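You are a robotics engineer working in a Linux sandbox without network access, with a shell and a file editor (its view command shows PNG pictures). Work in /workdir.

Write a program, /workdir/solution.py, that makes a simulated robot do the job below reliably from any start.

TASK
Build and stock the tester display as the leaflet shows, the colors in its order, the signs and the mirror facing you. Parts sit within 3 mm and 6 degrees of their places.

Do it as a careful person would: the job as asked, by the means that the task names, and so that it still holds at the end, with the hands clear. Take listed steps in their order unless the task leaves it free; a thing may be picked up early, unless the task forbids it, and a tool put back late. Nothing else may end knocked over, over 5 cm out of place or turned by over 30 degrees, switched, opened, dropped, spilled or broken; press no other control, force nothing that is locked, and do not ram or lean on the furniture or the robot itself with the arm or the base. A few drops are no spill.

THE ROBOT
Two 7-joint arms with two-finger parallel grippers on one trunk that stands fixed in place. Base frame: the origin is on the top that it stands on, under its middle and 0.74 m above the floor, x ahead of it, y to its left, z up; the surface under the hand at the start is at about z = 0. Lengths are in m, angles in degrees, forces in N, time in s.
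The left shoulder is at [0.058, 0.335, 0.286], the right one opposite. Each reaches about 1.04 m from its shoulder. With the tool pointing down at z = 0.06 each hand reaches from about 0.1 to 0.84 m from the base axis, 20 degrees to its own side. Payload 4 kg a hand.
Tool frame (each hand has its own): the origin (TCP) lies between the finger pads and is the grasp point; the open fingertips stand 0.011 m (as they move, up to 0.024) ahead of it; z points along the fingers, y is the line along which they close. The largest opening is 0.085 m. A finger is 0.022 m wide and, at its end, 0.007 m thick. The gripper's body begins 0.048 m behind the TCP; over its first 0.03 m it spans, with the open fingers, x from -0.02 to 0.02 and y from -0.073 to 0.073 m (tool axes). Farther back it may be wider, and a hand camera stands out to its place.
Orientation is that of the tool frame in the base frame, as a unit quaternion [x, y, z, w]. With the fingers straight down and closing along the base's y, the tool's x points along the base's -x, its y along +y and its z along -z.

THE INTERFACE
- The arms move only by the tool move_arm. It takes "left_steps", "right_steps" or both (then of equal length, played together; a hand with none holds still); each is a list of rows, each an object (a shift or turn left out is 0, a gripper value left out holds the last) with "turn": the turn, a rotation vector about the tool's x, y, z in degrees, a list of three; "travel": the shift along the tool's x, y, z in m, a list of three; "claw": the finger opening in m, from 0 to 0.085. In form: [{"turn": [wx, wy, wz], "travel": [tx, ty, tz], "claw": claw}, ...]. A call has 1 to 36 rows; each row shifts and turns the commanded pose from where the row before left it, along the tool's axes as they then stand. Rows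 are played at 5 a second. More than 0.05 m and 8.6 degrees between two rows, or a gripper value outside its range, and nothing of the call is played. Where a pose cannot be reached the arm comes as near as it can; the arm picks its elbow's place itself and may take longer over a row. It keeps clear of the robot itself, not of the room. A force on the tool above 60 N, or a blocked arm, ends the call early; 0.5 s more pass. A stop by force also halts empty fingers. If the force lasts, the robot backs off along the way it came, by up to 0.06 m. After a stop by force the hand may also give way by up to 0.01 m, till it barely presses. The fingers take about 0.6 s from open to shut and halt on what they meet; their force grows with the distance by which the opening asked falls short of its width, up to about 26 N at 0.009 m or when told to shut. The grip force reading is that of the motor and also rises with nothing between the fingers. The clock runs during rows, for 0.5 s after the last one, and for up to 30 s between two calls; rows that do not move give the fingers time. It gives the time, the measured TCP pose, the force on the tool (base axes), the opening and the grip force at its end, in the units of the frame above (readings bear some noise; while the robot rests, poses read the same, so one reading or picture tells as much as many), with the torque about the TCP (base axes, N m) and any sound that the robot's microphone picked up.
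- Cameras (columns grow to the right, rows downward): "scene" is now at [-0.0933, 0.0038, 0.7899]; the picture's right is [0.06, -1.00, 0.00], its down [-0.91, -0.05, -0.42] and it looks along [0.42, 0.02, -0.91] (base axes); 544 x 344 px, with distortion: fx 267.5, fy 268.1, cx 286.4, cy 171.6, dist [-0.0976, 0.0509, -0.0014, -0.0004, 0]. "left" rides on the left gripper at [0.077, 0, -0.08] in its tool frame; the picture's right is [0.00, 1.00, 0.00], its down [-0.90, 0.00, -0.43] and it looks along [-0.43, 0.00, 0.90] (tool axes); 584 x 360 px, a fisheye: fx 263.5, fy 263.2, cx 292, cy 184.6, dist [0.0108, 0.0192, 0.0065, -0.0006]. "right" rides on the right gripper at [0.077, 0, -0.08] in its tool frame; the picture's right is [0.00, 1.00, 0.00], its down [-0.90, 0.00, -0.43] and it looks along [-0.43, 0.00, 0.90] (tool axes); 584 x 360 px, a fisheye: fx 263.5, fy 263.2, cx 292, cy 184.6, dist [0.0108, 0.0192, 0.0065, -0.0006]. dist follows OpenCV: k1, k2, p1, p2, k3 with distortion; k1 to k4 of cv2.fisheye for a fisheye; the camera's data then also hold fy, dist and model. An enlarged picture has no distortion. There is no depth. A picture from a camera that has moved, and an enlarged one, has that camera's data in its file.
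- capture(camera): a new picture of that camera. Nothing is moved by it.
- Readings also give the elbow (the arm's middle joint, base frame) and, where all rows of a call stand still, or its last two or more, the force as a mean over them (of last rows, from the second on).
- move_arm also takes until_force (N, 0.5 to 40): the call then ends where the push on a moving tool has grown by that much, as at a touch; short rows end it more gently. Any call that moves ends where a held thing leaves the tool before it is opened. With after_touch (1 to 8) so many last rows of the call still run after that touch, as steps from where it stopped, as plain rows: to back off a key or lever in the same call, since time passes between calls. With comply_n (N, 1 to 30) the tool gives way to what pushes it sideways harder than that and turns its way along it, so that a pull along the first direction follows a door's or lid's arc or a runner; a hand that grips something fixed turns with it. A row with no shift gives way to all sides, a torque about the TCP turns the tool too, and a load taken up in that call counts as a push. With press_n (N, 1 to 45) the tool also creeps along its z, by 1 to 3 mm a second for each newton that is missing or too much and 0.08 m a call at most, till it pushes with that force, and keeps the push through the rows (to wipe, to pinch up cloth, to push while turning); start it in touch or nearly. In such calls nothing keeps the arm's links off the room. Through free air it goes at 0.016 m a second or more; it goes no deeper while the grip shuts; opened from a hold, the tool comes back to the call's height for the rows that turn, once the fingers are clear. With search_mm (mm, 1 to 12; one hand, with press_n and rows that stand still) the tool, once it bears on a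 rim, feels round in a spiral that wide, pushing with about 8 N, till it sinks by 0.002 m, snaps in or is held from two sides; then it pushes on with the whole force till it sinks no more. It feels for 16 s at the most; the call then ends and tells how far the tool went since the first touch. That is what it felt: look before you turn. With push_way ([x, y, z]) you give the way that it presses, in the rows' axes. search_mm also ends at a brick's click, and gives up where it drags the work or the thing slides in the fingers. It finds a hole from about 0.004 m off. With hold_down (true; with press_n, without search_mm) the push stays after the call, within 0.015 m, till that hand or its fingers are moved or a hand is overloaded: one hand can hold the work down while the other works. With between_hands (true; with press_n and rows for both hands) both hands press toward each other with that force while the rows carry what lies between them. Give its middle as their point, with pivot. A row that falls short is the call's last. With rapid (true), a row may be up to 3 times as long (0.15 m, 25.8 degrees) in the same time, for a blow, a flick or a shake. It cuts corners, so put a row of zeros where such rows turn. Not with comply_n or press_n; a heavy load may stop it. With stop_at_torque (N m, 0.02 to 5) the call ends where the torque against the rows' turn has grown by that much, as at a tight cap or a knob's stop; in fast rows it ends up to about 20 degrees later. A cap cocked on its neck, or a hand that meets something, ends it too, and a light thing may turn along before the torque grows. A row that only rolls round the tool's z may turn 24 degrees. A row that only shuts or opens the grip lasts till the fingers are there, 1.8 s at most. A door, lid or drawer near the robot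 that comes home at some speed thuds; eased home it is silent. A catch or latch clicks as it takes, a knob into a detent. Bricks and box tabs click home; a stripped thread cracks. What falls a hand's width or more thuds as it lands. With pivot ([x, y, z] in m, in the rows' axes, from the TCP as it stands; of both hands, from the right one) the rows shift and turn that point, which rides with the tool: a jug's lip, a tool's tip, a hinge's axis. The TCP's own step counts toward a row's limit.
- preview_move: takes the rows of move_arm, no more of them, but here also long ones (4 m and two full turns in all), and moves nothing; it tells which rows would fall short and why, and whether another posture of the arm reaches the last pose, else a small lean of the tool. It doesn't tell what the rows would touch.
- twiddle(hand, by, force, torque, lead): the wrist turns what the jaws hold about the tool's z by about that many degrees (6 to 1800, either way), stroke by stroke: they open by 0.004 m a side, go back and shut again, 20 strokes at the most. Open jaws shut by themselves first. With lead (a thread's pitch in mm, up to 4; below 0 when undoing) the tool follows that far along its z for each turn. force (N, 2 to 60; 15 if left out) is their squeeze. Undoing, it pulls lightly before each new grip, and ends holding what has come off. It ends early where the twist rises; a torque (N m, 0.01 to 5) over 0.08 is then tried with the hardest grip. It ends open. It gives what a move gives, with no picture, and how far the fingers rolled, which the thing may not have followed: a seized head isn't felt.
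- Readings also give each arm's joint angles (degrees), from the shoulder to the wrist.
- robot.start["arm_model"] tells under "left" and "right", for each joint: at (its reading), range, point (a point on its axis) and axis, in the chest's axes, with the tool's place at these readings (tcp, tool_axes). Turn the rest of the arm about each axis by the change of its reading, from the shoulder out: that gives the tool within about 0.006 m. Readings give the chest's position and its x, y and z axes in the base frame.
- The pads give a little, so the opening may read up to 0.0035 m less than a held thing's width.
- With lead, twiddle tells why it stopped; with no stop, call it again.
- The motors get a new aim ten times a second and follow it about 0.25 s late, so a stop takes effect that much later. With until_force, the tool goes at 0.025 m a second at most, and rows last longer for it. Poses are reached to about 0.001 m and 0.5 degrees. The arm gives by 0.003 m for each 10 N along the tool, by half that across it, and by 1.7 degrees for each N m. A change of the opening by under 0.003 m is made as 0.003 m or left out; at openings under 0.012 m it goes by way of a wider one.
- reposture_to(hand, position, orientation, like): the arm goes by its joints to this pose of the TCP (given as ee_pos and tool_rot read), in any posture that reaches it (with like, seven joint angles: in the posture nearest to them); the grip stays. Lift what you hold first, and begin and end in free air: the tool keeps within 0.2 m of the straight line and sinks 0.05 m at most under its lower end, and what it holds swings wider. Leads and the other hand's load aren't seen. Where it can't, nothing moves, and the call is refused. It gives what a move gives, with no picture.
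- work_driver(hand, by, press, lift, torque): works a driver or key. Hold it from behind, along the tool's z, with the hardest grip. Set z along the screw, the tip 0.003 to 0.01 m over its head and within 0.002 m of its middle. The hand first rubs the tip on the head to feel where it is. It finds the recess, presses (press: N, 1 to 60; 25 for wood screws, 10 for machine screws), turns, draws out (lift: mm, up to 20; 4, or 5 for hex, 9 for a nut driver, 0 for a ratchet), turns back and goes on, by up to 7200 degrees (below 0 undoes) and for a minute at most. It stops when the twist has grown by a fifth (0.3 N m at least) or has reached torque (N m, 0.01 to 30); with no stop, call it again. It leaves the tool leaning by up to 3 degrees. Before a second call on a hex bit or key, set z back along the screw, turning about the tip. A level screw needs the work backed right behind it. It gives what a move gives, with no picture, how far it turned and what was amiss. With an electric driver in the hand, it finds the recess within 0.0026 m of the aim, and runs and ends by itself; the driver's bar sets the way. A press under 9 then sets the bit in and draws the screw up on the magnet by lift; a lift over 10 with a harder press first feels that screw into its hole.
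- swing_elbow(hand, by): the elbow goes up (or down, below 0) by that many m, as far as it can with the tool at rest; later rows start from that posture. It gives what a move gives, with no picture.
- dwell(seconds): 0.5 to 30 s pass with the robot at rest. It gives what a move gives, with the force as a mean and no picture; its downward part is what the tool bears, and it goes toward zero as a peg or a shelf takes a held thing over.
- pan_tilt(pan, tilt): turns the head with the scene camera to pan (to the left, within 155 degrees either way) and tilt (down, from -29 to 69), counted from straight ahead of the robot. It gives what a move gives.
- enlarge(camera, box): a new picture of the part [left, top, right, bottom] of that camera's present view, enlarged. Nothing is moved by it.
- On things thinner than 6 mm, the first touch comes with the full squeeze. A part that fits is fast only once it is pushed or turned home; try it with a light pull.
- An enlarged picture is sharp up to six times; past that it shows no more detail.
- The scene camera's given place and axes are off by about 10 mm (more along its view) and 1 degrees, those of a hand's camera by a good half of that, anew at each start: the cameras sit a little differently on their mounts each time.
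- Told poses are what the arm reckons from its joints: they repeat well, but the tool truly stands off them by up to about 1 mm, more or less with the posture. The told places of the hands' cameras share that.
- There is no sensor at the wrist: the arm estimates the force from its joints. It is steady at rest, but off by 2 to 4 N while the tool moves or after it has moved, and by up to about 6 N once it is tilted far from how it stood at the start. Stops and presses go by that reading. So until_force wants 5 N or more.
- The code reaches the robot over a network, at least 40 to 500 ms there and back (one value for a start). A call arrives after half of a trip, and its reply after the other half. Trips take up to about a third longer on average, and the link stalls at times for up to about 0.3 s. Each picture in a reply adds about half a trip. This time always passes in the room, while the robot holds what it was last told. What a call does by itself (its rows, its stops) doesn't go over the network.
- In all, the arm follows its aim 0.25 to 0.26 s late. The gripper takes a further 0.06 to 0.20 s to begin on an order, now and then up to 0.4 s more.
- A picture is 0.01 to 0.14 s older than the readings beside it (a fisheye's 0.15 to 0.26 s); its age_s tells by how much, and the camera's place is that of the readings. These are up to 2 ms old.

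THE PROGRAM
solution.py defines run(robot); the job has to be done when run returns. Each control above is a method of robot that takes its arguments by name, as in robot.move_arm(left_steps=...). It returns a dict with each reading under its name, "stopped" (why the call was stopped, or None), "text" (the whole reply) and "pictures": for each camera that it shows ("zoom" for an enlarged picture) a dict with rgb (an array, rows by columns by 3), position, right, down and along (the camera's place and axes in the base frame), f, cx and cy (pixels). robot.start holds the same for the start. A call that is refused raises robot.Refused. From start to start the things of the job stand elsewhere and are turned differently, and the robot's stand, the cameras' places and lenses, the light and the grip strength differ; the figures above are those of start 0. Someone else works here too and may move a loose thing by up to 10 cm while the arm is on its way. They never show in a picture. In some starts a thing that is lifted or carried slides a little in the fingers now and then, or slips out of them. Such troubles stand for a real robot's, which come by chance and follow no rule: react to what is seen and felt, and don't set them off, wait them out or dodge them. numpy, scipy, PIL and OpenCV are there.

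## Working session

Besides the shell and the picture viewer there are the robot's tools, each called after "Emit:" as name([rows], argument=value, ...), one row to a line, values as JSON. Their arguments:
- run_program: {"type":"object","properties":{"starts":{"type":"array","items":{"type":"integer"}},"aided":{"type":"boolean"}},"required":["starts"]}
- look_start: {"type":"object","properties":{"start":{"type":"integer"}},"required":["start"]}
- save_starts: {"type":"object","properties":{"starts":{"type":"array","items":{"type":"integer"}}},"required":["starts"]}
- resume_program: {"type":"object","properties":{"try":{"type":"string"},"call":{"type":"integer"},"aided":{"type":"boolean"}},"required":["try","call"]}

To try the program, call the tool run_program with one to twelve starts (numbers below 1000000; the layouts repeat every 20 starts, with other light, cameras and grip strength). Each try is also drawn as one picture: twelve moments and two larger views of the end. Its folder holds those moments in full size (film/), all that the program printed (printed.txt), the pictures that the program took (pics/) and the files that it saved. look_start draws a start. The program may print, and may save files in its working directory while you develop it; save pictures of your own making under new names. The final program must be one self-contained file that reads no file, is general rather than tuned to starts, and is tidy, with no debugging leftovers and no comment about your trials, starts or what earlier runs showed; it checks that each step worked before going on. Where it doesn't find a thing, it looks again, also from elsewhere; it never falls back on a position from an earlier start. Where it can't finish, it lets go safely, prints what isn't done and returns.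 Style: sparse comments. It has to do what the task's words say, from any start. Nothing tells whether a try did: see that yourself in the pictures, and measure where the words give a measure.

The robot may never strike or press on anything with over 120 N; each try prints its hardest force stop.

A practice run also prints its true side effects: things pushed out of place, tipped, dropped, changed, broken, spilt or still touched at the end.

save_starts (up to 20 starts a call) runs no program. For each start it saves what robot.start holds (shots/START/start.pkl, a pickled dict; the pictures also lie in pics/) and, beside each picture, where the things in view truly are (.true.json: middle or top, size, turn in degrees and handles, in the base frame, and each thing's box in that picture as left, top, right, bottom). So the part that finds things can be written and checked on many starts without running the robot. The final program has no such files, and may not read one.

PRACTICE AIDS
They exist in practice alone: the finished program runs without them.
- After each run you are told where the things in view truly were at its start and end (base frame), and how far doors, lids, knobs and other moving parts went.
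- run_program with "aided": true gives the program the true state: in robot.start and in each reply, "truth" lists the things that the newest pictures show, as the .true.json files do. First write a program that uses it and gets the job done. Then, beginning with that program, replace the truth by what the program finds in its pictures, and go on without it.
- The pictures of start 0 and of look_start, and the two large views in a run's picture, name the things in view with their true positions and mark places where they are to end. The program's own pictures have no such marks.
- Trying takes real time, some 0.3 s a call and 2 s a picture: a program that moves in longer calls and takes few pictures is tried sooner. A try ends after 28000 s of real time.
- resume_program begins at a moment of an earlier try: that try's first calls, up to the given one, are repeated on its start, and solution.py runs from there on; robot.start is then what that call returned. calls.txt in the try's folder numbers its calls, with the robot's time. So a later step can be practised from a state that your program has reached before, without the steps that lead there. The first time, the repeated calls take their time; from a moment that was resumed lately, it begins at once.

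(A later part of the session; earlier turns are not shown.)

```bash
cd /workdir && wc -l src/*.py && cat src/a_geom.py
```

```text
  381 src/a_geom.py
  271 src/b_parts.py
  238 src/c_arm.py
  101 src/c_look.py
  406 src/d_job.py
   79 src/z_dev.py
 1476 total
"""Builds and stocks the tester display.

Parts are found by fitting their outlines to enlarged pictures. Each one is measured again
in the hand, set over its place, eased in under a force limit, and checked afterwards.
"""
import copy
import functools
import heapq
import itertools

import cv2
import numpy as np
from scipy.ndimage import gaussian_filter1d, map_coordinates
from scipy.optimize import least_squares
from scipy.spatial.transform import Rotation

MM = 0.001
DEG = np.pi / 180
X, Y, Z = np.eye(3)


# ---------------------------------------------------------------- poses (4 x 4)

def frame(position=(0, 0, 0), rotation=None):
    pose = np.eye(4)
    pose[:3, 3] = position
    if rotation is not None:
        pose[:3, :3] = rotation
    return pose


def shift(x=0.0, y=0.0, z=0.0):
    return frame((x, y, z))


def turn(axis, degrees):
    return frame(rotation=Rotation.from_rotvec(np.multiply(axis, degrees * DEG)).as_matrix())


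def nudge(six):
    return frame(six[:3], Rotation.from_rotvec(six[3:6]).as_matrix())


def offset_of(pose):
    return np.r_[pose[:3, 3], Rotation.from_matrix(pose[:3, :3]).as_rotvec()]


def inv(pose):
    return frame(-pose[:3, :3].T @ pose[:3, 3], pose[:3, :3].T)


def carry(pose, points):
    return np.asarray(points) @ pose[:3, :3].T + pose[:3, 3]


def unit(v):
    return v / (np.linalg.norm(v, axis=-1, keepdims=True) + 1e-12)


def heading(pose):
    return np.arctan2(pose[1, 0], pose[0, 0]) / DEG


def lean(pose):
    return np.arccos(np.clip(pose[2, 2], -1, 1)) / DEG


def level(pose):
    return frame(pose[:3, 3]) @ turn(Z, heading(pose))


def corners(low, high):
    return np.array(list(itertools.product(*zip(low, high))), float)


# ---------------------------------------------------------------- shapes

def rectangle(x0, x1, y0, y1):
    return np.array([[x0, y0], [x1, y0], [x1, y1], [x0, y1]], float)


def circle(radius, x=0.0, y=0.0, sides=48):
    a = np.arange(sides) * 2 * np.pi / sides
    return np.c_[x + radius * np.cos(a), y + radius * np.sin(a)]


class Shape:
    """Convex solids, seen by their outline, and rims, seen as the border of a bright face."""

    def __init__(self, cue=None, spacing=2 * MM):
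        self.cue, self.spacing = cue, spacing
        self.solids = []
        self.boxes = []
        self.edges = np.zeros((0, 14))   # point, tangent, two face normals, rounding, is a rim

    def _edge(self, a, b, first, second, rounding, rim):
        length = np.linalg.norm(b - a)
        count = max(1, int(length / self.spacing), min(4, int(length / MM)))
        points = a + np.outer((np.arange(count) + 0.5) / count, b - a)
        rest = np.tile(np.r_[unit(b - a), first, second, rounding, rim], (count, 1))
        self.edges = np.vstack([self.edges, np.c_[points, rest]])

    def prism(self, outline, low, high, pose=np.eye(4), rounding=0.0, drawn=True):
        """Adds a solid; outline, low and high are in mm."""
        outline, low, high, rounding = outline * MM, low * MM, high * MM, rounding * MM
        axis = pose[:3, 2]
        under, over = (carry(pose, np.c_[outline, np.full(len(outline), z)]) for z in (low, high))
        walls = unit(np.cross(np.roll(under, -1, 0) - under, axis))
        normals = np.vstack([walls, -axis, axis])
        anchors = np.vstack([under, under[0], over[0]])
        self.solids.append(np.c_[normals, (normals * anchors).sum(1)])
        both = np.vstack([under, over])
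        self.boxes.append((both.min(0), both.max(0)))
        if drawn:
            before = np.roll(walls, 1, 0)
            inset = rounding * (walls + before) / (1 + (walls * before).sum(1, keepdims=True))
            under, over = under - inset + rounding * axis, over - inset - rounding * axis
            for i in range(len(outline)):
                j = (i + 1) % len(outline)
                self._edge(under[i], under[j], walls[i], -axis, rounding, 0)
                self._edge(over[i], over[j], walls[i], axis, rounding, 0)
                self._edge(under[i], over[i], walls[i], before[i], rounding, 0)
        return self

    def box(self, x0, x1, y0, y1, z0, z1, **more):
        return self.prism(rectangle(x0, x1, y0, y1), z0, z1, **more)

    def rim(self, outline, z, hole=True, pose=np.eye(4)):
        points = carry(pose, np.c_[outline, np.full(len(outline), z)] * MM)
        axis = pose[:3, 2]
        for a, b in zip(points, np.roll(points, -1, 0)):
            outward = unit(np.cross(b - a, axis))
            self._edge(a, b, axis, -outward if hole else outward, 0, 1)
        return self

    def band(self, outline, low, high):
        """Adds the borders of a stripe round a solid."""
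        for z, inward in ((low, Z), (high, -Z)):
            points = np.c_[outline, np.full(len(outline), z)] * MM
            for a, b in zip(points, np.roll(points, -1, 0)):
                self._edge(a, b, unit(np.cross(b - a, Z)), inward, 0, 1)
        return self

    def only(self, chosen):
        """The same shape, seen only by some of its edge points."""
        less = copy.copy(self)
        less.edges = self.edges[chosen]
        return less

    def above(self, z):
        return self.only(self.edges[:, 2] >= z)

    def starkest(self, eye):
        """Leaves out the rims with a wall in view below them, whose foot could pass for the rim."""
        e = self.edges
        return self.only((e[:, 13] == 0) | ((e[:, 9:12] * unit(eye - e[:, :3])).sum(1) < 0.02))

    @property
    def hull(self):
        return np.vstack([corners(*box) for box in self.boxes])

    def skin(self):
        """Points all over the boxes around the solids."""
        clouds = []
        for low, high in self.boxes:
            lines = [np.linspace(a, b, int((b - a) / (9 * MM)) + 2) for a, b in zip(low, high)]
            grid = np.array(list(itertools.product(*lines)))
            clouds.append(grid[((grid == low) | (grid == high)).any(1)])
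        return np.vstack(clouds)

    def gap_to(self, points):
        return min(np.maximum(low - points, points - high).max(1).min(initial=1.0)
                   for low, high in self.boxes)

    def crossed(self, eye, points, reach):
        """Which rays from eye through points meet a solid before reach times their length."""
        rays = points - eye
        hit = np.zeros(len(points), bool)
        for planes in self.solids:
            slope = rays @ planes[:, :3].T
            slope[np.abs(slope) < 1e-12] = 1e-12
            t = (planes[:, 3] - planes[:, :3] @ eye) / slope
            enter = np.where(slope < 0, t, 0).max(1)
            leave = np.where(slope > 0, t, np.inf).min(1)
            hit |= (enter < leave) & (enter < reach)
        return hit

    def seen_from(self, eye):
        """Visible edge points with their tangents and the way out of the part."""
        e = self.edges
        rim = e[:, 13] > 0
        sight = unit(eye - e[:, :3])
        first, second = (e[:, 6:9] * sight).sum(1), (e[:, 9:12] * sight).sum(1)
        keep = np.where(rim, first > 0.15, first * second < 0)
        e, rim, sight = e[keep], rim[keep], sight[keep]
        out = unit(np.cross(e[:, 3:6], sight))
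        away = np.where(rim[:, None], e[:, 9:12], e[:, 6:9] + e[:, 9:12])
        out *= np.sign((out * away).sum(1))[:, None]
        points = e[:, :3] + out * e[:, 12:13]
        hidden = np.where(rim, self.crossed(eye, points, 0.995),
                          self.crossed(eye, points + out * 0.6 * MM, np.inf))
        return points[~hidden], e[~hidden, 3:6], out[~hidden]


# ---------------------------------------------------------------- pictures

class Picture:
    """One picture; told is the camera's pose as given, pose the corrected one."""

    def __init__(self, data, correction=np.eye(4), balance=1.0, blockers=()):
        self.data = data
        self.rgb = (data['rgb'] * balance).astype(np.float32)
        axes = np.c_[data['right'], data['down'], data['along']]
        self.told = frame(data['position'], Rotation.from_matrix(axes).as_matrix())
        self.pose = self.told @ correction
        self.blockers = list(blockers)
        self._cues = {}

    def cue(self, rule):
        if rule not in self._cues:
            self._cues[rule] = rule(self.rgb).astype(np.float32)
        return self._cues[rule]

    def image_of(self, points):
        """Pixels of points given in the camera's frame."""
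        d = self.data
        x, y, z = np.moveaxis(points, -1, 0)
        if d.get('model') == 'fisheye':
            r = np.hypot(x, y) + 1e-12
            angle = np.arctan2(r, z)
            scale = angle * np.polyval([*d['dist'][::-1], 1], np.minimum(angle, 1.6) ** 2) / r
            a, b = x * scale, y * scale
        else:
            z = np.maximum(z, 1e-4)
            a, b = x / z, y / z
            if d.get('model') == 'radial':
                k1, k2, p1, p2, k3 = d['dist']
                r2 = a * a + b * b
                scale = np.polyval([k3, k2, k1, 1], r2)
                a, b = (a * scale + 2 * p1 * a * b + p2 * (r2 + 2 * a * a),
                        b * scale + 2 * p2 * a * b + p1 * (r2 + 2 * b * b))
        return np.stack([d['f'] * a + d['cx'], d.get('fy', d['f']) * b + d['cy']], -1)

    def pixels(self, points):
        return self.image_of(carry(inv(self.pose), points))

    def inside(self, pixels, margin=0):
        height, width = self.rgb.shape[:2]
        return ((pixels >= margin) & (pixels <= (width - 1 - margin, height - 1 - margin))).all(-1)

    def sample(self, image, pixels, order=1):
        return map_coordinates(image, [pixels[..., 1], pixels[..., 0]], order=order, mode='nearest')

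    def outline(self, shape, seen_as, blockers=()):
        """Edge points of a shape posed as seen_as in the camera, their pixels and normals."""
        eye = inv(seen_as)[:3, 3]
        points, tangents, out = shape.seen_from(eye)
        in_camera = carry(seen_as, points)
        keep = in_camera[:, 2] > 0.01
        for other, pose in [*self.blockers, *blockers]:
            to_other = inv(pose) @ self.pose
            keep &= ~other.crossed(to_other[:3, 3], carry(to_other, in_camera), 0.995)
        points, tangents, out = points[keep], tangents[keep], out[keep]
        at, ahead, beside = (self.image_of(carry(seen_as, points + d * 1e-4))
                             for d in (0, tangents, out))
        along = unit(ahead - at)
        normals = np.c_[-along[:, 1], along[:, 0]]
        normals *= np.sign((normals * (beside - at)).sum(1))[:, None]
        clear = np.linalg.norm(ahead - at, axis=1) > 0.04 * np.linalg.norm(beside - at, axis=1)
        return points[clear], at[clear], normals[clear]

    def find_edges(self, shape, seen_as, reach, blockers=()):
        """For each edge point, the clearest fall of the shape's cue within reach pixels."""
        points, at, normals = self.outline(shape, seen_as, blockers)
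        keep = self.inside(at, 5)
        points, at, normals = points[keep], at[keep], normals[keep]
        if not len(points):
            return points, at, normals, np.zeros(0)
        steps = np.arange(-reach - 3, reach + 3.01, 0.5)
        line = at[:, None] + steps[None, :, None] * normals[:, None]
        along = np.c_[-normals[:, 1], normals[:, 0]][:, None]
        cue = self.cue(shape.cue)
        profile = np.mean([self.sample(cue, line + k * along) for k in (-2, -1, 0, 1, 2)], 0)
        fall = -2 * gaussian_filter1d(profile, 1.8, axis=1, order=1, mode='nearest')
        middle = fall[:, 1:-1]
        peak = (middle >= fall[:, :-2]) & (middle > fall[:, 2:]) & (np.abs(steps[1:-1]) <= reach)
        merit = np.where(peak, middle * np.exp(-0.5 * (steps[1:-1] / reach) ** 2), 0)
        best = merit.argmax(1) + 1
        rows = np.arange(len(points))
        left, top, right = (fall[rows, best + k] for k in (-1, 0, 1))
        fine = np.clip((left - right) / np.minimum(left - 2 * top + right, -1e-9) / 2, -0.5, 0.5)
        found = at + (steps[best] + 0.5 * fine)[:, None] * normals
        return points, found, normals, np.where(merit.max(1) > 0, top, 0)


# ---------------------------------------------------------------- fitting

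EDGE_FLOOR = 1.5


def fit(terms, spread, reaches):
    """Finds the parameters that lay shapes on their edges in the pictures.

    A term is (picture, shape, parameters -> the shape's pose in that camera, what may hide it);
    spread is how far each parameter may lie from zero. Gives them and the share of the edges met.
    """
    spread = np.asarray(spread, float)
    x = np.zeros(len(spread))
    share = 0.0
    for reach in reaches:
        matches = [picture.find_edges(shape, posed(x), reach, blockers)
                   for picture, shape, posed, blockers in terms]

        def misses(values):
            return [((picture.image_of(carry(posed(values), points)) - found) * normals).sum(1)
                    for (picture, _, posed, _), (points, found, normals, _) in zip(terms, matches)]

        strength = np.concatenate([m[3] for m in matches])
        trust = np.clip(strength / EDGE_FLOOR - 0.7, 0, 1)
        miss = np.concatenate(misses(x))
        slopes = np.stack([(np.concatenate(misses(x + step)) - miss) / 1e-3
                           for step in np.diag(spread * 1e-3)], 1)
        step = np.zeros(len(x))
        for width in np.geomspace(reach, max(reach / 6, 0.5), 6):
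            weight = 0.5 * trust / (1 + ((miss + slopes @ step) / width) ** 2) ** 2
            normal = slopes.T @ (slopes * weight[:, None]) + np.eye(len(x))
            step = -np.linalg.solve(normal, slopes.T @ (weight * miss) + x / spread)
        x = x + step * spread
        met = (np.abs(np.concatenate(misses(x))) < 1.2) & (strength > EDGE_FLOOR)
        share = float(met.sum() / max(len(met), 30))
    return x, share


def patch(span, step):
    """Level offsets that cover a square."""
    line = np.arange(-span, span + step / 2, step)
    return np.array([(dx, dy, 0) for dx in line for dy in line])


def spun(pose, angles):
    return [frame(pose[:3, 3]) @ turn(Z, a) @ frame(rotation=pose[:3, :3]) for a in angles]


def sweep(picture, shape, poses, offsets, step, blockers=(), allowed=None, crop=False):
    """The pose, moved by one of the offsets, that best suits the picture, and a score up to 1."""
    to_camera = inv(picture.pose)
    middle = carry(to_camera @ poses[0], shape.hull.mean(0))
    blur = max(1.0, 0.6 * step * picture.data['f'] / max(middle[2], 0.05))
    rise_y, rise_x = np.gradient(cv2.GaussianBlur(picture.cue(shape.cue), (0, 0), blur) * blur)

    def scores(points, normals, offsets):
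        at = picture.pixels(points + offsets[:, None])
        inside = picture.inside(at)
        col, row = np.moveaxis(np.rint(at * inside[..., None]).astype(int), -1, 0)
        gx, gy = rise_x[row, col], rise_y[row, col]
        size = np.hypot(gx, gy) + 1e-6
        agreement = np.maximum(-(gx * normals[:, 0] + gy * normals[:, 1]) / size, 0)
        return (inside * agreement ** 4 * size / (size + EDGE_FLOOR)).mean(1)

    best = (0.0, poses[0])
    for pose in poses:
        left = offsets if allowed is None else offsets[allowed(pose, offsets)]
        cells = np.rint(left / 0.1).astype(int)
        for cell in np.unique(cells, axis=0):
            tried = left[(cells == cell).all(1)]
            there = frame(tried.mean(0)) @ pose
            points, at, normals = picture.outline(shape, to_camera @ there, blockers)
            if crop:
                points, normals = points[picture.inside(at)], normals[picture.inside(at)]
            if len(points) < 12:
                continue
            for count, kept in ((32, 60), (160, 1)):
                some = np.linspace(0, len(points) - 1, min(len(points), count)).astype(int)
                score = scores(carry(pose, points[some]), normals[some], tried)
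                tried = tried[np.argsort(-score)[:kept]]
            if score.max() > best[0]:
                best = (float(score.max()), frame(tried[0]) @ pose)
    return best[1], best[0]
```

```bash
cd /workdir && cat src/b_parts.py
```

```text
# ---------------------------------------------------------------- colours

def bright(rgb):
    return rgb.mean(2)


def dark(rgb):
    return -16 * np.sqrt(rgb.mean(2) + 4)


def warm(rgb):
    return rgb[..., 0] - rgb[..., 2]


def magenta(rgb):
    return rgb[..., 0] / 2 + rgb[..., 2] / 2 - rgb[..., 1]


def palest(rgb):
    return rgb.min(2)


def tint(hue):
    """A cue that is high on this hue and low on grey and on wood."""
    def way(h):
        return unit(np.cos((h - np.array([0, 120, 240])) * DEG))
    weights = unit(way(hue) - 0.6 * max(0, way(hue) @ way(WOOD_HUE)) * way(WOOD_HUE))
    return lambda rgb: rgb @ weights


def hsv(rgb):
    return cv2.cvtColor(np.float32(rgb) / 255, cv2.COLOR_RGB2HSV)


def hue_gap(a, b):
    return np.abs((np.subtract(a, b) + 180) % 360 - 180)


def coloured(hue, leeway, least, most=1.0):
    def mask(rgb):
        h, s, v = np.moveaxis(hsv(cv2.blur(rgb, (3, 3))), -1, 0)
        return (hue_gap(h, hue) < leeway) & (s > least) & (s <= most) & (v > 0.1)
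    return mask


def whitish(rgb):
    _, s, v = np.moveaxis(hsv(cv2.blur(rgb, (3, 3))), -1, 0)
    return (s < 0.15) & (v > 0.6 * np.percentile(v, 90))


def blackish(rgb):
    v = cv2.blur(rgb, (3, 3)).max(2)
    return v < 0.45 * np.percentile(v, 95)


def white_balance(rgb):
    pixels = rgb.reshape(-1, 3).astype(float) + 1
    pixels = pixels[(np.ptp(pixels, axis=1) < 0.3 * pixels.max(1)) & (pixels.max(1) < 250)]
    grey = np.median(pixels[pixels.sum(1) >= np.percentile(pixels.sum(1), 60)], 0)
    return grey.mean() / grey


# ---------------------------------------------------------------- the kit
# Each part's frame has its origin under its middle and, in the display, the plinth's axes:
# x to the back, y to the left, z up. Shapes are in mm.

WOOD_HUE, PANEL_HUE = 35, 328
TRAY_FLOOR = 4 * MM
TESTER_WELLS = (74, 38, -38, -74)
POT_WELLS = (60, 0, -60)
STEP_X, SIDE_Y = 29, 105


def fingertip(opening):
    """How far the fingertips stand ahead of the TCP."""
    swing = np.arcsin(opening / 0.1143 - 0.103)
    return 0.024 + 0.05715 * (np.cos(swing) - np.cos(0.103))


class Part:
    """A part, its seat in the plinth's frame, and where it was last seen."""

    hand = 'right'                  # the hand that is tried first
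    stands_on = ('plinth',)
    play = 0.5 * MM                 # clearance on each side in its seat
    sunk = 0.0                      # how deep it stands in its holder on the tray
    headings = range(-30, 31, 3)    # how it may be turned as it waits
    spins = (0,)                    # turns about its z that leave it the same
    wobble = (0.3, 0.3, 1.5)        # how far it may be off its expected turn, in degrees
    slack = (4, 0.3, 4, 0.3, 4, 0.3)   # how it may lie in the fingers, in mm and degrees
    yaws, rolls = (0, 180), (0,)    # ways to take it; at yaw 0 the fingers close along y
    tips = (0, 10, -10, 20, -20, 30, -30, 45, -45)
    mask = None                     # its colour
    marks = np.zeros((0, 3))        # points on it that have this colour
    extra = ()                      # further shapes that mark it
    aside = (0, 0)                  # where it is held while the hand looks at its seat
    details = ()                    # spots on it that need a closer look

    def __init__(self, name, x, y, z):
        self.name = name
        self.seat = shift(x * MM, y * MM, z * MM)
        self.pose = None
        self.fitted = False
        self.barred = []            # places of the wrist from which it could not be taken

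    @property
    def shapes(self):
        return (self.shape, *self.extra)

    @property
    def showing(self):
        """The shapes that show while it stands in a holder, the most telling one first."""
        return (self.shape.above(self.sunk), *self.extra)

    def grips(self):
        """Poses of a hand on the part, each with how awkward it is. The pads bear at touch,
        and their tips reach past it; a positive tip leans the hand away from its camera."""
        back = fingertip(self.width) - self.past
        for (rank, yaw), roll, tip in itertools.product(enumerate(self.yaws), self.rolls, self.tips):
            pose = frame(self.touch) @ turn(Z, yaw) @ turn(X, roll) @ turn(Y, 180 + tip) @ shift(z=-back)
            yield rank + abs(roll) / 10 + max(tip / 10, -tip / 7), pose


class Plinth(Part):
    wobble = (0.1, 0.1, 0.5)
    shape = Shape(warm, 4 * MM).box(-80, 80, -130, 130, 0, 22).box(60, 78, -91, 91, 10, 48)
    slots = (Shape(bright).box(60, 78, -91, 91, 10, 47.5, drawn=False)
             .rim(rectangle(-40.5, 40.5, SIDE_Y - 3.5, SIDE_Y + 3.5), 22)
             .rim(rectangle(-40.5, 40.5, -SIDE_Y - 3.5, -SIDE_Y + 3.5), 22)
             .rim(rectangle(-70.4, -65.6, -35.5, 35.5), 22)
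             .rim(rectangle(66.5, 71.5, -80.3, 80.3), 48))
    shapes = (slots,)
    mask = staticmethod(coloured(WOOD_HUE, 12, 0.22, 0.65))
    marks = np.array([(x, y, 22) for x in (-50, 0, 40) for y in (-80, 0, 80)]) * MM


class Side(Part):
    hand = 'left'
    sunk = 15 * MM
    width, room, depth = 55 * MM, 14 * MM, 14 * MM
    touch, past, yaws = (28.5 * MM, 0, 60 * MM), 10 * MM, (90, -90)
    slack = (3, 0.4, 3, 0.3, 3, 1)
    feet = np.array([(-40, 0, 0), (40, 0, 0)]) * MM
    mask = staticmethod(coloured(PANEL_HUE, 16, 0.3, 0.75))
    marks = np.array([(15, 0, 40), (45, 0, 40), (28, 0, 65), (-29, 0, 30), (-48, 0, 25)]) * MM
    shape = (Shape(magenta, 1.5 * MM)
             .box(-56, 4, -3, 3, 14, 32, rounding=0.4).box(1, 56, -3, 3, 14, 72, rounding=0.4)
             .box(-40, -18, -3, 3, 27, 44, rounding=1).box(18, 40, -3, 3, 67, 84, rounding=1)
             .box(-40, 40, -3, 3, 0, 17, rounding=0.5))


class Tier(Part):
    hand = 'left'
    stands_on = ('left side', 'right side')
    headings = range(-120, -59, 2)
    spins = (0, 180)
    play = 0.8 * MM
    width, room, depth = 52 * MM, 14 * MM, 12 * MM
    touch, past, yaws = (0, 0, 10 * MM), 7 * MM, (90, -90)
    slack = (4, 0.5, 3, 0.7, 4, 0.3)
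    feet = np.array([(0, -SIDE_Y, 0), (0, SIDE_Y, 0)]) * MM
    mask = staticmethod(whitish)
    marks = np.array([(x, y, 16) for x in (-21, 21) for y in (-92, -30, 30, 92)]) * MM

    def __init__(self, name, x, z, wells):
        super().__init__(name, x, 0, z)
        self.shape = Shape(bright, 1.5 * MM).box(-26, 26, -118, 118, 0, 15.9, drawn=False)
        self.shape.rim(rectangle(-25.9, 25.9, -117.9, 117.9), 16, hole=False)
        for outline in [rectangle(-11.8, 11.8, y - 3.8, y + 3.8) for y in (-SIDE_Y, SIDE_Y)] + wells:
            self.shape.rim(outline, 16)


class Mirror(Part):
    stands_on = ('tester tier',)
    sunk = 22 * MM
    width, room, depth = 48 * MM, 20 * MM, 12 * MM
    touch, past = (0, 0, 54 * MM), 15 * MM
    yaws, rolls, tips = (0,), (0, 15, -15, 25, -25, 35, -35), (0, 10, -10)
    slack = (3, 0.4, 3, 4, 4, 3)
    feet = np.array([(0, -5, 0), (0, 5, 0)]) * MM
    face = shift(z=54 * MM) @ turn(Y, -90)
    shape = (Shape(dark, 1 * MM).prism(circle(24), -4, 4, face, rounding=0.3)
             .box(-5, 5, -5, 5, 0, 32, rounding=0.3))
    extra = (Shape(dark, 1 * MM).rim(circle(23.9), 4, False, face).rim(circle(21.55), 4, True, face),)


class Round(Part):
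    headings = (0,)
    spins = tuple(range(0, 360, 15))
    wobble = (0.3, 0.3, 0.01)
    feet = np.zeros((1, 3))

    def paint(self, hue):
        self.hue, self.mask = hue, coloured(hue, 12, 0.45)
        self.outline = circle(self.width / 2 / MM - 0.03, sides=64)
        self.shape = Shape(tint(hue), 1 * MM).prism(self.outline, self.taper, self.height, rounding=self.rounding)


class Tester(Round):
    stands_on = ('tester tier',)
    sunk = 16 * MM
    width, room, depth = 20 * MM, 18 * MM, 12 * MM
    touch, past, yaws = (0, 0, 66 * MM), 14 * MM, (-90, 90, 0, 180)
    taper, height, rounding = 2.5, 78, 1.0
    slack = (4, 0.3, 4, 0.4, 4, 0.01)
    marks = np.array([(0, 0, 62), (0, 0, 69), (0, 0, 76)]) * MM

    def paint(self, hue):
        super().paint(hue)
        self.shape.band(self.outline, 51.4, 55.3)


class Pot(Round):
    stands_on = ('pot tier',)
    play = 0.6 * MM
    width, room, depth = 40 * MM, 22 * MM, 12 * MM
    touch, past = (0, 0, 25 * MM), 8 * MM
    taper, height, rounding = 0, 32, 1.6
    slack = (4, 0.3, 4, 0.7, 4, 0.01)
    marks = np.c_[circle(15.5, sides=6), np.full(6, 32)] * MM
    extra = (Shape(palest, 1 * MM).rim(circle(11), 32, hole=False),)


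class SmallSign(Part):
    sunk = 12 * MM
    width, room, depth = 70 * MM, 14 * MM, 14 * MM
    touch, past, yaws = (-3 * MM, 0, 32 * MM), 10 * MM, (0,)
    slack = (3, 0.4, 3, 1, 4, 3)
    feet = np.array([(0, -35, 0), (0, 35, 0)]) * MM
    shape = Shape(dark, 1.5 * MM).box(-1.9, 1.9, -34.6, 34.6, 0.2, 41.8, rounding=0.4)
    face = frame((-2 * MM, 0, 0), np.c_[-Y, Z, -X])
    letter_t = np.array([(-27.2, 33.85), (-27.2, 32.25), (-24.05, 32.25), (-24.05, 23.85),
                         (-22, 23.85), (-22, 32.25), (-18.8, 32.25), (-18.8, 33.85)])
    letter_e = np.array([(18.2, 33.85), (18.2, 23.85), (26.2, 23.85), (26.2, 25.45), (20.3, 25.45),
                         (20.3, 28.1), (25.5, 28.1), (25.5, 29.75), (20.3, 29.75), (20.3, 32.25),
                         (25.9, 32.25), (25.9, 33.85)])
    extra = (Shape(bright, 0.7 * MM).box(-1.9, 2, -35, 35, 0, 42, drawn=False)
             .rim(letter_t, 0, False, face).rim(letter_e, 0, False, face),)

    @property
    def showing(self):
        return super().showing[::-1]


class Header(Part):
    sunk = 48 * MM
    width, room, depth = 4 * MM, 20 * MM, 40 * MM
    touch, past, yaws = (0, 20 * MM, 190 * MM), 18 * MM, (-90,)
    tips = (-10, 0, 10)
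    wobble = (0.2, 0.2, 1.5)
    slack = (4, 0.4, 4, 0.3, 4, 0.3)
    aside = (18 * MM, 0)
    details = (corners((0, 60, 0), (0, 90, 80)) * MM,)
    feet = np.array([(0, -80, 0), (0, 80, 0)]) * MM
    mask = staticmethod(coloured(PANEL_HUE, 22, 0.15))
    marks = np.array([(0, y, z) for y in (-60, 0, 60) for z in (65, 95)]) * MM
    shape = Shape(magenta, 3 * MM).box(-2, 2, -80, 80, 0, 210, rounding=0.4)


def kit():
    """The parts in the leaflet's order."""
    tester_wells = [circle(10.55, 0, y) for y in TESTER_WELLS] + [rectangle(-5.5, 5.5, -5.5, 5.5)]
    return [Side('left side', 0, SIDE_Y, 8), Side('right side', 0, -SIDE_Y, 8),
            Tier('pot tier', -STEP_X, 40, [circle(20.6, 0, y) for y in POT_WELLS]),
            Tier('tester tier', STEP_X, 80, tester_wells),
            Mirror('mirror', STEP_X, 0, 84),
            *[Tester(f'tester {i + 1}', STEP_X, y, 84) for i, y in enumerate(TESTER_WELLS)][::-1],
            *[Pot(f'pot {i + 1}', -STEP_X, y, 44) for i, y in enumerate(POT_WELLS)],
            SmallSign('small sign', -68, 0, 8), Header('header sign', 69, 0, 8)]
```

```bash
cd /workdir && cat src/c_arm.py
```

```text
# ---------------------------------------------------------------- the robot

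class Trouble(Exception):
    """A step didn't work."""


class Dropped(Trouble):
    """What was held has left the fingers."""


@functools.lru_cache(maxsize=None)
def gripper(opening_mm):
    half, tip = opening_mm / 2, fingertip(opening_mm * MM) / MM
    hand = Shape()
    for inner, outer, depth, z0, z1 in ((half, half + 8, 11.5, tip - 38, tip),
                                        (half + 6, half + 14, 11.5, tip - 38, tip - 10),
                                        (half + 2, half + 32, 19, -48, tip - 38)):
        hand.box(-depth, depth, inner, outer, z0, z1, drawn=False)
        hand.box(-depth, depth, -outer, -inner, z0, z1, drawn=False)
    span = 64 + opening_mm * 9 / 85
    return hand.box(-20, 20, -span, span, -90, -48, drawn=False)


WRIST = (Shape().box(-38, 38, -42, 42, -150, -78, drawn=False)
         .box(-46, 46, -46, 46, -350, -140, drawn=False)
         .box(0, 100, -22, 22, -125, -66, drawn=False)
         .box(0, 85, -50, 50, -200, -140, drawn=False))
BODY = (Shape().box(-55, 55, -55, 55, 0, 80, drawn=False).box(-100, 75, -30, 30, 70, 100, drawn=False)
        .box(-100, 15, -30, 30, 100, 450, drawn=False)
        .box(10, 106, 287, 383, 0, 200, drawn=False).box(10, 106, -383, -287, 0, 200, drawn=False)
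        .box(-40, 155, 240, 430, 200, 450, drawn=False).box(-40, 155, -430, -240, 200, 450, drawn=False))
SHOULDER = np.array([0.058, 0.335, 0.286])
UPPER_ARM, FOREARM, WRIST_BACK = 0.421, 0.314, 0.31
ELBOW_OUT = 30 * DEG
JOINT_LIMITS = np.array([168, 120, 168, 142, 168, 112, 168])
AIM_STEP = np.r_[[1 * MM] * 3, [0.5 * DEG] * 3]   # the arm's aim moves by whole such steps


def wrist_of(tool):
    return tool[:3, 3] - WRIST_BACK * tool[:3, 2]


def between(start, end, share):
    twist = Rotation.from_matrix(start[:3, :3].T @ end[:3, :3]).as_rotvec()
    return frame(start[:3, 3] + share * (end[:3, 3] - start[:3, 3]),
                 start[:3, :3] @ Rotation.from_rotvec(share * twist).as_matrix())


def trace(poses, pace, twist=8.0):
    """Poses along straight lines through the given ones, pace and twist apart at most."""
    path = [poses[0]]
    for start, end in zip(poses, poses[1:]):
        step = offset_of(inv(start) @ end)
        count = int(np.ceil(max(np.linalg.norm(step[:3]) / pace,
                                np.linalg.norm(step[3:]) / DEG / twist, 1e-6)))
        path += [between(start, end, (i + 1) / count) for i in range(count)]
    return path


def as_rows(path):
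    steps = [offset_of(inv(a) @ b) for a, b in zip(path, path[1:])]
    return [{'travel': s[:3].tolist(), 'turn': (s[3:] / DEG).tolist()} for s in steps]


class Link:
    """The robot and its latest readings."""

    def __init__(self, robot):
        self.robot, self.now = robot, dict(robot.start)

    def call(self, control, **arguments):
        try:
            reply = getattr(self.robot, control)(**arguments)
        except self.robot.Refused as refusal:
            raise Trouble(f'{control} was refused: {refusal}') from None
        self.now.update(reply)
        return reply


class Camera:
    def __init__(self, link, name):
        self.link, self.name = link, name
        self.lens = link.robot.start['pictures'][name]
        self.balance = white_balance(self.lens['rgb'])
        self.correction = np.eye(4)

    def told_pose(self):
        return Picture(self.lens).told

    def in_the_way(self, told):
        return []

    def picture(self, data):
        picture = Picture(data, self.correction, self.balance)
        picture.blockers = self.in_the_way(picture.told)
        return picture

    def capture(self):
        return self.picture(self.link.call('capture', camera=self.name)['pictures'][self.name])

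    def look(self, points, margin=4 * MM):
        """An enlarged picture of these points."""
        wide = Picture(self.lens)
        wide.pose = self.told_pose() @ self.correction
        around = (np.asarray(points)[:, None] + margin * np.vstack([np.eye(3), -np.eye(3)]))
        at = wide.pixels(around.reshape(-1, 3))
        size = np.array(wide.rgb.shape[1::-1]) - 1
        low, high = np.clip(at.min(0), 0, size), np.clip(at.max(0), 0, size)
        half = np.maximum((high - low) / 2, size / 12)
        middle = np.clip((low + high) / 2, half, size - half)
        box = np.rint(np.r_[middle - half, middle + half]).astype(int).tolist()
        return self.picture(self.link.call('enlarge', camera=self.name, box=box)['pictures']['zoom'])


class Hand(Camera):
    def __init__(self, link, name):
        super().__init__(link, name)
        self.side = 1 if name == 'left' else -1
        self.mounts = [inv(self.pose) @ Picture(self.lens).told]
        self.held = None        # the part in the fingers
        self.hold = None        # its pose in the tool's frame

    def reading(self, what):
        return np.array(self.link.now[f'{self.name}_{what}'])

    @property
    def pose(self):
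        return frame(self.reading('ee_pos'), Rotation.from_quat(self.reading('tool_rot')).as_matrix())

    @property
    def opening(self):
        return float(np.clip(self.reading('grip_width'), 0, 0.085))

    @property
    def mount(self):
        first = self.mounts[0]
        return first @ nudge(np.median([offset_of(inv(first) @ m) for m in self.mounts], 0))

    def told_pose(self):
        return self.pose @ self.mount

    def picture(self, data):
        self.mounts.append(inv(self.pose) @ Picture(data).told)
        return super().picture(data)

    def tool_at(self, picture):
        return picture.told @ inv(self.mount)

    def in_the_way(self, told):
        return [(gripper(round(self.opening / MM)), told @ inv(self.mount))]

    def posture(self, pose):
        """The joint angles at a pose with the elbow up and somewhat out."""
        x, z, tcp = pose[:3, [0, 2, 3]].T * (1, self.side, 1)
        wrist = tcp - WRIST_BACK * z - SHOULDER
        span, line = np.linalg.norm(wrist), unit(wrist)
        along = np.clip((UPPER_ARM ** 2 - FOREARM ** 2 + span ** 2) / (2 * span * UPPER_ARM), -1, 1)
        up = unit(Z - line[2] * line)
        out = np.cos(ELBOW_OUT) * up + np.sin(ELBOW_OUT) * np.cross(up, line)
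        upper = along * line + np.sqrt(1 - along ** 2) * out
        links = np.array([Z, upper, unit(wrist - UPPER_ARM * upper), z])
        hinges = np.vstack([Y, unit(np.cross(links[:-1], links[1:])), np.cross(x, z)])
        joints = np.zeros(7)
        joints[1::2] = np.arccos(np.clip((links[:-1] * links[1:]).sum(1), -1, 1))
        joints[0::2] = np.arctan2((np.cross(hinges[:-1], hinges[1:]) * links).sum(1),
                                  (hinges[:-1] * hinges[1:]).sum(1))
        return joints * (-1, 1, 1, 1, 1, 1, 1) / DEG

    def strain(self, pose):
        """How near a pose brings the arm to its limits; infinite beyond them."""
        joints = self.posture(pose)
        if (np.abs(joints) > JOINT_LIMITS).any() or joints[3] < 20:
            return np.inf
        return max(0, abs(joints[6]) - 120) / 12 + max(0, 25 - joints[5]) / 10 + max(0, 35 - joints[3]) / 10

    @property
    def awry(self):
        return np.abs(self.reading('joint angles') - self.posture(self.pose)).max() > 40

    def across(self, start, goal):
        """Poses from start to goal that turn the way round which the wrist allows."""
        shares = np.linspace(0, 1, 9)
        short = [between(start, goal, share) for share in shares]
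        roll = np.array([self.posture(pose)[6] for pose in short])
        unwind = self.side * (np.unwrap(roll, period=360)[-1] - roll[-1])
        return [spun(pose, [unwind * share])[0] for pose, share in zip(short, shares)]

    def reaches(self, *poses):
        rows = as_rows(trace([self.pose, *poses], 0.3, 60))
        reply = self.link.call('preview_move', **{f'{self.name}_steps': rows})
        if 'fall short' in reply['text']: note('  preview', len(rows), reply['text'])
        return 'fall short' not in reply['text']

    def play(self, rows, **options):
        """Plays rows; gives why they were stopped, if they were."""
        for first in range(0, len(rows), 36):
            reply = self.link.call('move_arm', **{f'{self.name}_steps': rows[first:first + 36]}, **options)
            if self.held and self.opening < self.held.width - 3.5 * MM:
                raise Dropped(f'the {self.held.name} left the fingers')
            if reply['stopped'] or 'leant on' in reply['text']:
                return reply['stopped'] or 'it leant on something'
        return None

    def move(self, *poses, pace=None, claw=None, **options):
        pace = pace or (0.025 if self.held else 0.045)
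        rows = as_rows(trace([self.pose, *poses], pace, 6 if self.held else 8)) + [{}, {}]
        if claw is not None:
            rows[0]['claw'] = claw
        return self.play(rows, **options)

    def go(self, *poses, **options):
        """Moves through free air and makes sure that it arrived."""
        for _ in range(3):
            stopped = self.move(*poses, **options)
            miss = offset_of(inv(self.pose) @ poses[-1])
            off = np.linalg.norm(miss[:3]), np.linalg.norm(miss[3:])
            if stopped or off[0] > 0.01 or off[1] > 3 * DEG:
                break
            if off[0] < 1.8 * MM and off[1] < 1 * DEG:
                return
            poses = poses[-1:]
        raise Trouble(f'the {self.name} hand fell short ({stopped or "out of reach"})')

    def step(self, steps, **options):
        """Moves by whole aim steps along and about the base's axes."""
        delta, pose = np.multiply(steps, AIM_STEP), self.pose
        goal = frame(pose[:3, 3]) @ nudge(delta) @ frame(rotation=pose[:3, :3])
        return self.play(as_rows(trace([pose, goal], 2 * MM, 2)) + [{}], **options)

    def reposture(self, pose):
        self.link.call('reposture_to', hand=self.name, position=pose[:3, 3].tolist(),
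                       orientation=Rotation.from_matrix(pose[:3, :3]).as_quat().tolist(),
                       like=self.posture(pose).tolist())

    def claw(self, opening):
        self.play([{'claw': float(np.clip(opening, 0, 0.085))}, {}, {}])
```

```bash
cd /workdir && cat src/c_look.py
```

```text
# ---------------------------------------------------------------- finding things

def spread(*values):
    """Three lengths in mm and three angles in degrees."""
    return np.array(values) * np.r_[[MM] * 3, [DEG] * 3]


def settle_together(picture, members, pivot, sigma, reaches):
    """The move that lays (shape, pose, what may hide it) members on their edges, and the share
    of these that were met. sigma is how far they may be off, in the axes of pivot."""
    to_camera = inv(picture.pose) @ pivot
    terms = [(picture, shape, lambda x, local=inv(pivot) @ pose: to_camera @ nudge(x) @ local, blockers)
             for shape, pose, blockers in members]
    x, share = fit(terms, sigma, reaches)
    return pivot @ nudge(x) @ inv(pivot), share


def settle(picture, shapes, pose, sigma, blockers=(), pivot=None, reaches=(12, 6, 3, 2)):
    """Refines one thing's pose."""
    move, share = settle_together(picture, [(shape, pose, blockers) for shape in shapes],
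                                  frame(pose[:3, 3]) if pivot is None else pivot, sigma, reaches)
    return move @ pose, share


def on_colour(picture, rule, marks, taken=()):
    """A test for sweep: the marks lie on the right colour, and off the things already known."""
    def allowed(pose, offsets):
        good = np.ones(len(offsets), bool)
        if rule is not None:
            at = picture.pixels(carry(pose, marks) + offsets[:, None])
            good = (picture.sample(picture.cue(rule), at, 0) * picture.inside(at)).mean(1) > 0.75
        for shape, place in taken:
            low, high = shape.hull.min(0), shape.hull.max(0)
            local = carry(inv(place), carry(pose, marks.mean(0)) + offsets)
            good &= ~((local > low - 4 * MM) & (local < high + 4 * MM)).all(1)
        return good
    return allowed


def spot(picture, part, around, span, known):
    """Where in the picture the part stands upright, and how well it fits there."""
    shape = part.shape.above(part.sunk)
    marks = part.marks if part.mask else shape.hull.mean(0)[None]
    pose, score = sweep(picture, shape, spun(shift(*around[:2], TRAY_FLOOR), part.headings),
                        patch(span, 2.5 * MM), 2.5 * MM, (), on_colour(picture, part.mask, marks, known))
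    if score < 0.25:
        return pose, 0.0, score
    turning = 3 if len(part.headings) > 1 else 0.01
    return *settle(picture, part.showing, pose, spread(4, 4, 1, 0.2, 0.2, turning), known, reaches=(4, 3, 2)), score


def in_fingers(picture, part, tool, hold):
    """The pose of a held part, which may have slid down, and the share of its edges met."""
    def fitted(pose):
        def off_the_pads(shape):
            x, y, z = carry(inv(tool) @ pose, shape.edges[:, :3]).T
            return shape.only((np.abs(x) > 15 * MM) | (np.abs(y) < part.width / 2 - 2 * MM)
                              | (z > fingertip(part.width) + 5 * MM))
        shapes = [off_the_pads(shape) for shape in part.shapes]
        return settle(picture, shapes, pose, spread(*part.slack), pivot=tool)

    tries = [fitted(shift(z=-drop * MM) @ tool @ hold) for drop in (0, 2, 4, 6, 8, 10, 13)]
    best = max(tries, key=lambda found: found[1])
    return tries[0] if tries[0][1] > best[1] - 0.02 else best


def read_leaflet(picture):
    """The hues of the testers and of the pots, each from left to right, from the view from
    above, and that panel's corners in the picture."""
    h, s, v = np.moveaxis(hsv(cv2.GaussianBlur(picture.rgb, (0, 0), 0.7)), -1, 0)
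    paper = cv2.dilate(cv2.blur(v, (5, 5)), np.ones((41, 41)))
    ink = np.uint8((s > 0.25) | (v < 0.6 * paper))
    ink = cv2.morphologyEx(ink, cv2.MORPH_CLOSE, np.ones((3, 3)))
    board = np.float32([(80, 130), (-80, 130), (-80, -130), (80, -130)])
    spots = [circle(4, STEP_X, y, 8) for y in TESTER_WELLS]
    spots += [circle(15, -STEP_X, y, 8) for y in POT_WELLS]
    blanks = np.array([(x, y) for x in (-47, -11, 11, 47) for y in (-90, -30, 30, 90)]
                      + [(-STEP_X, y) for y in POT_WELLS])
    for contour in cv2.findContours(ink, cv2.RETR_LIST, cv2.CHAIN_APPROX_SIMPLE)[0]:
        if cv2.contourArea(contour) < 1500:
            continue
        outline = cv2.convexHull(contour)
        quad = np.float32(cv2.approxPolyDP(outline, 0.03 * cv2.arcLength(outline, True), True))[:, 0]
        if len(quad) != 4:
            continue
        if cv2.contourArea(quad, True) > 0:
            quad = quad[::-1]
        for first in range(4):
            turned = np.roll(quad, -first, 0)
            mapping = cv2.getPerspectiveTransform(board, turned)

            def colours(points, mapping=mapping):
                at = cv2.perspectiveTransform(np.float32(points)[None], mapping)[0]
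                return np.stack([picture.sample(picture.rgb[..., k], at) for k in range(3)], -1)
            dots = hsv(np.array([np.median(colours(points), 0) for points in spots])[None])[0]
            white = hsv(colours(blanks)[None])[0, :, 1] < 0.2
            if dots[:, 1].min() > 0.35 and white.mean() > 0.85:
                return dots[:, 0].tolist(), turned
    return None
```

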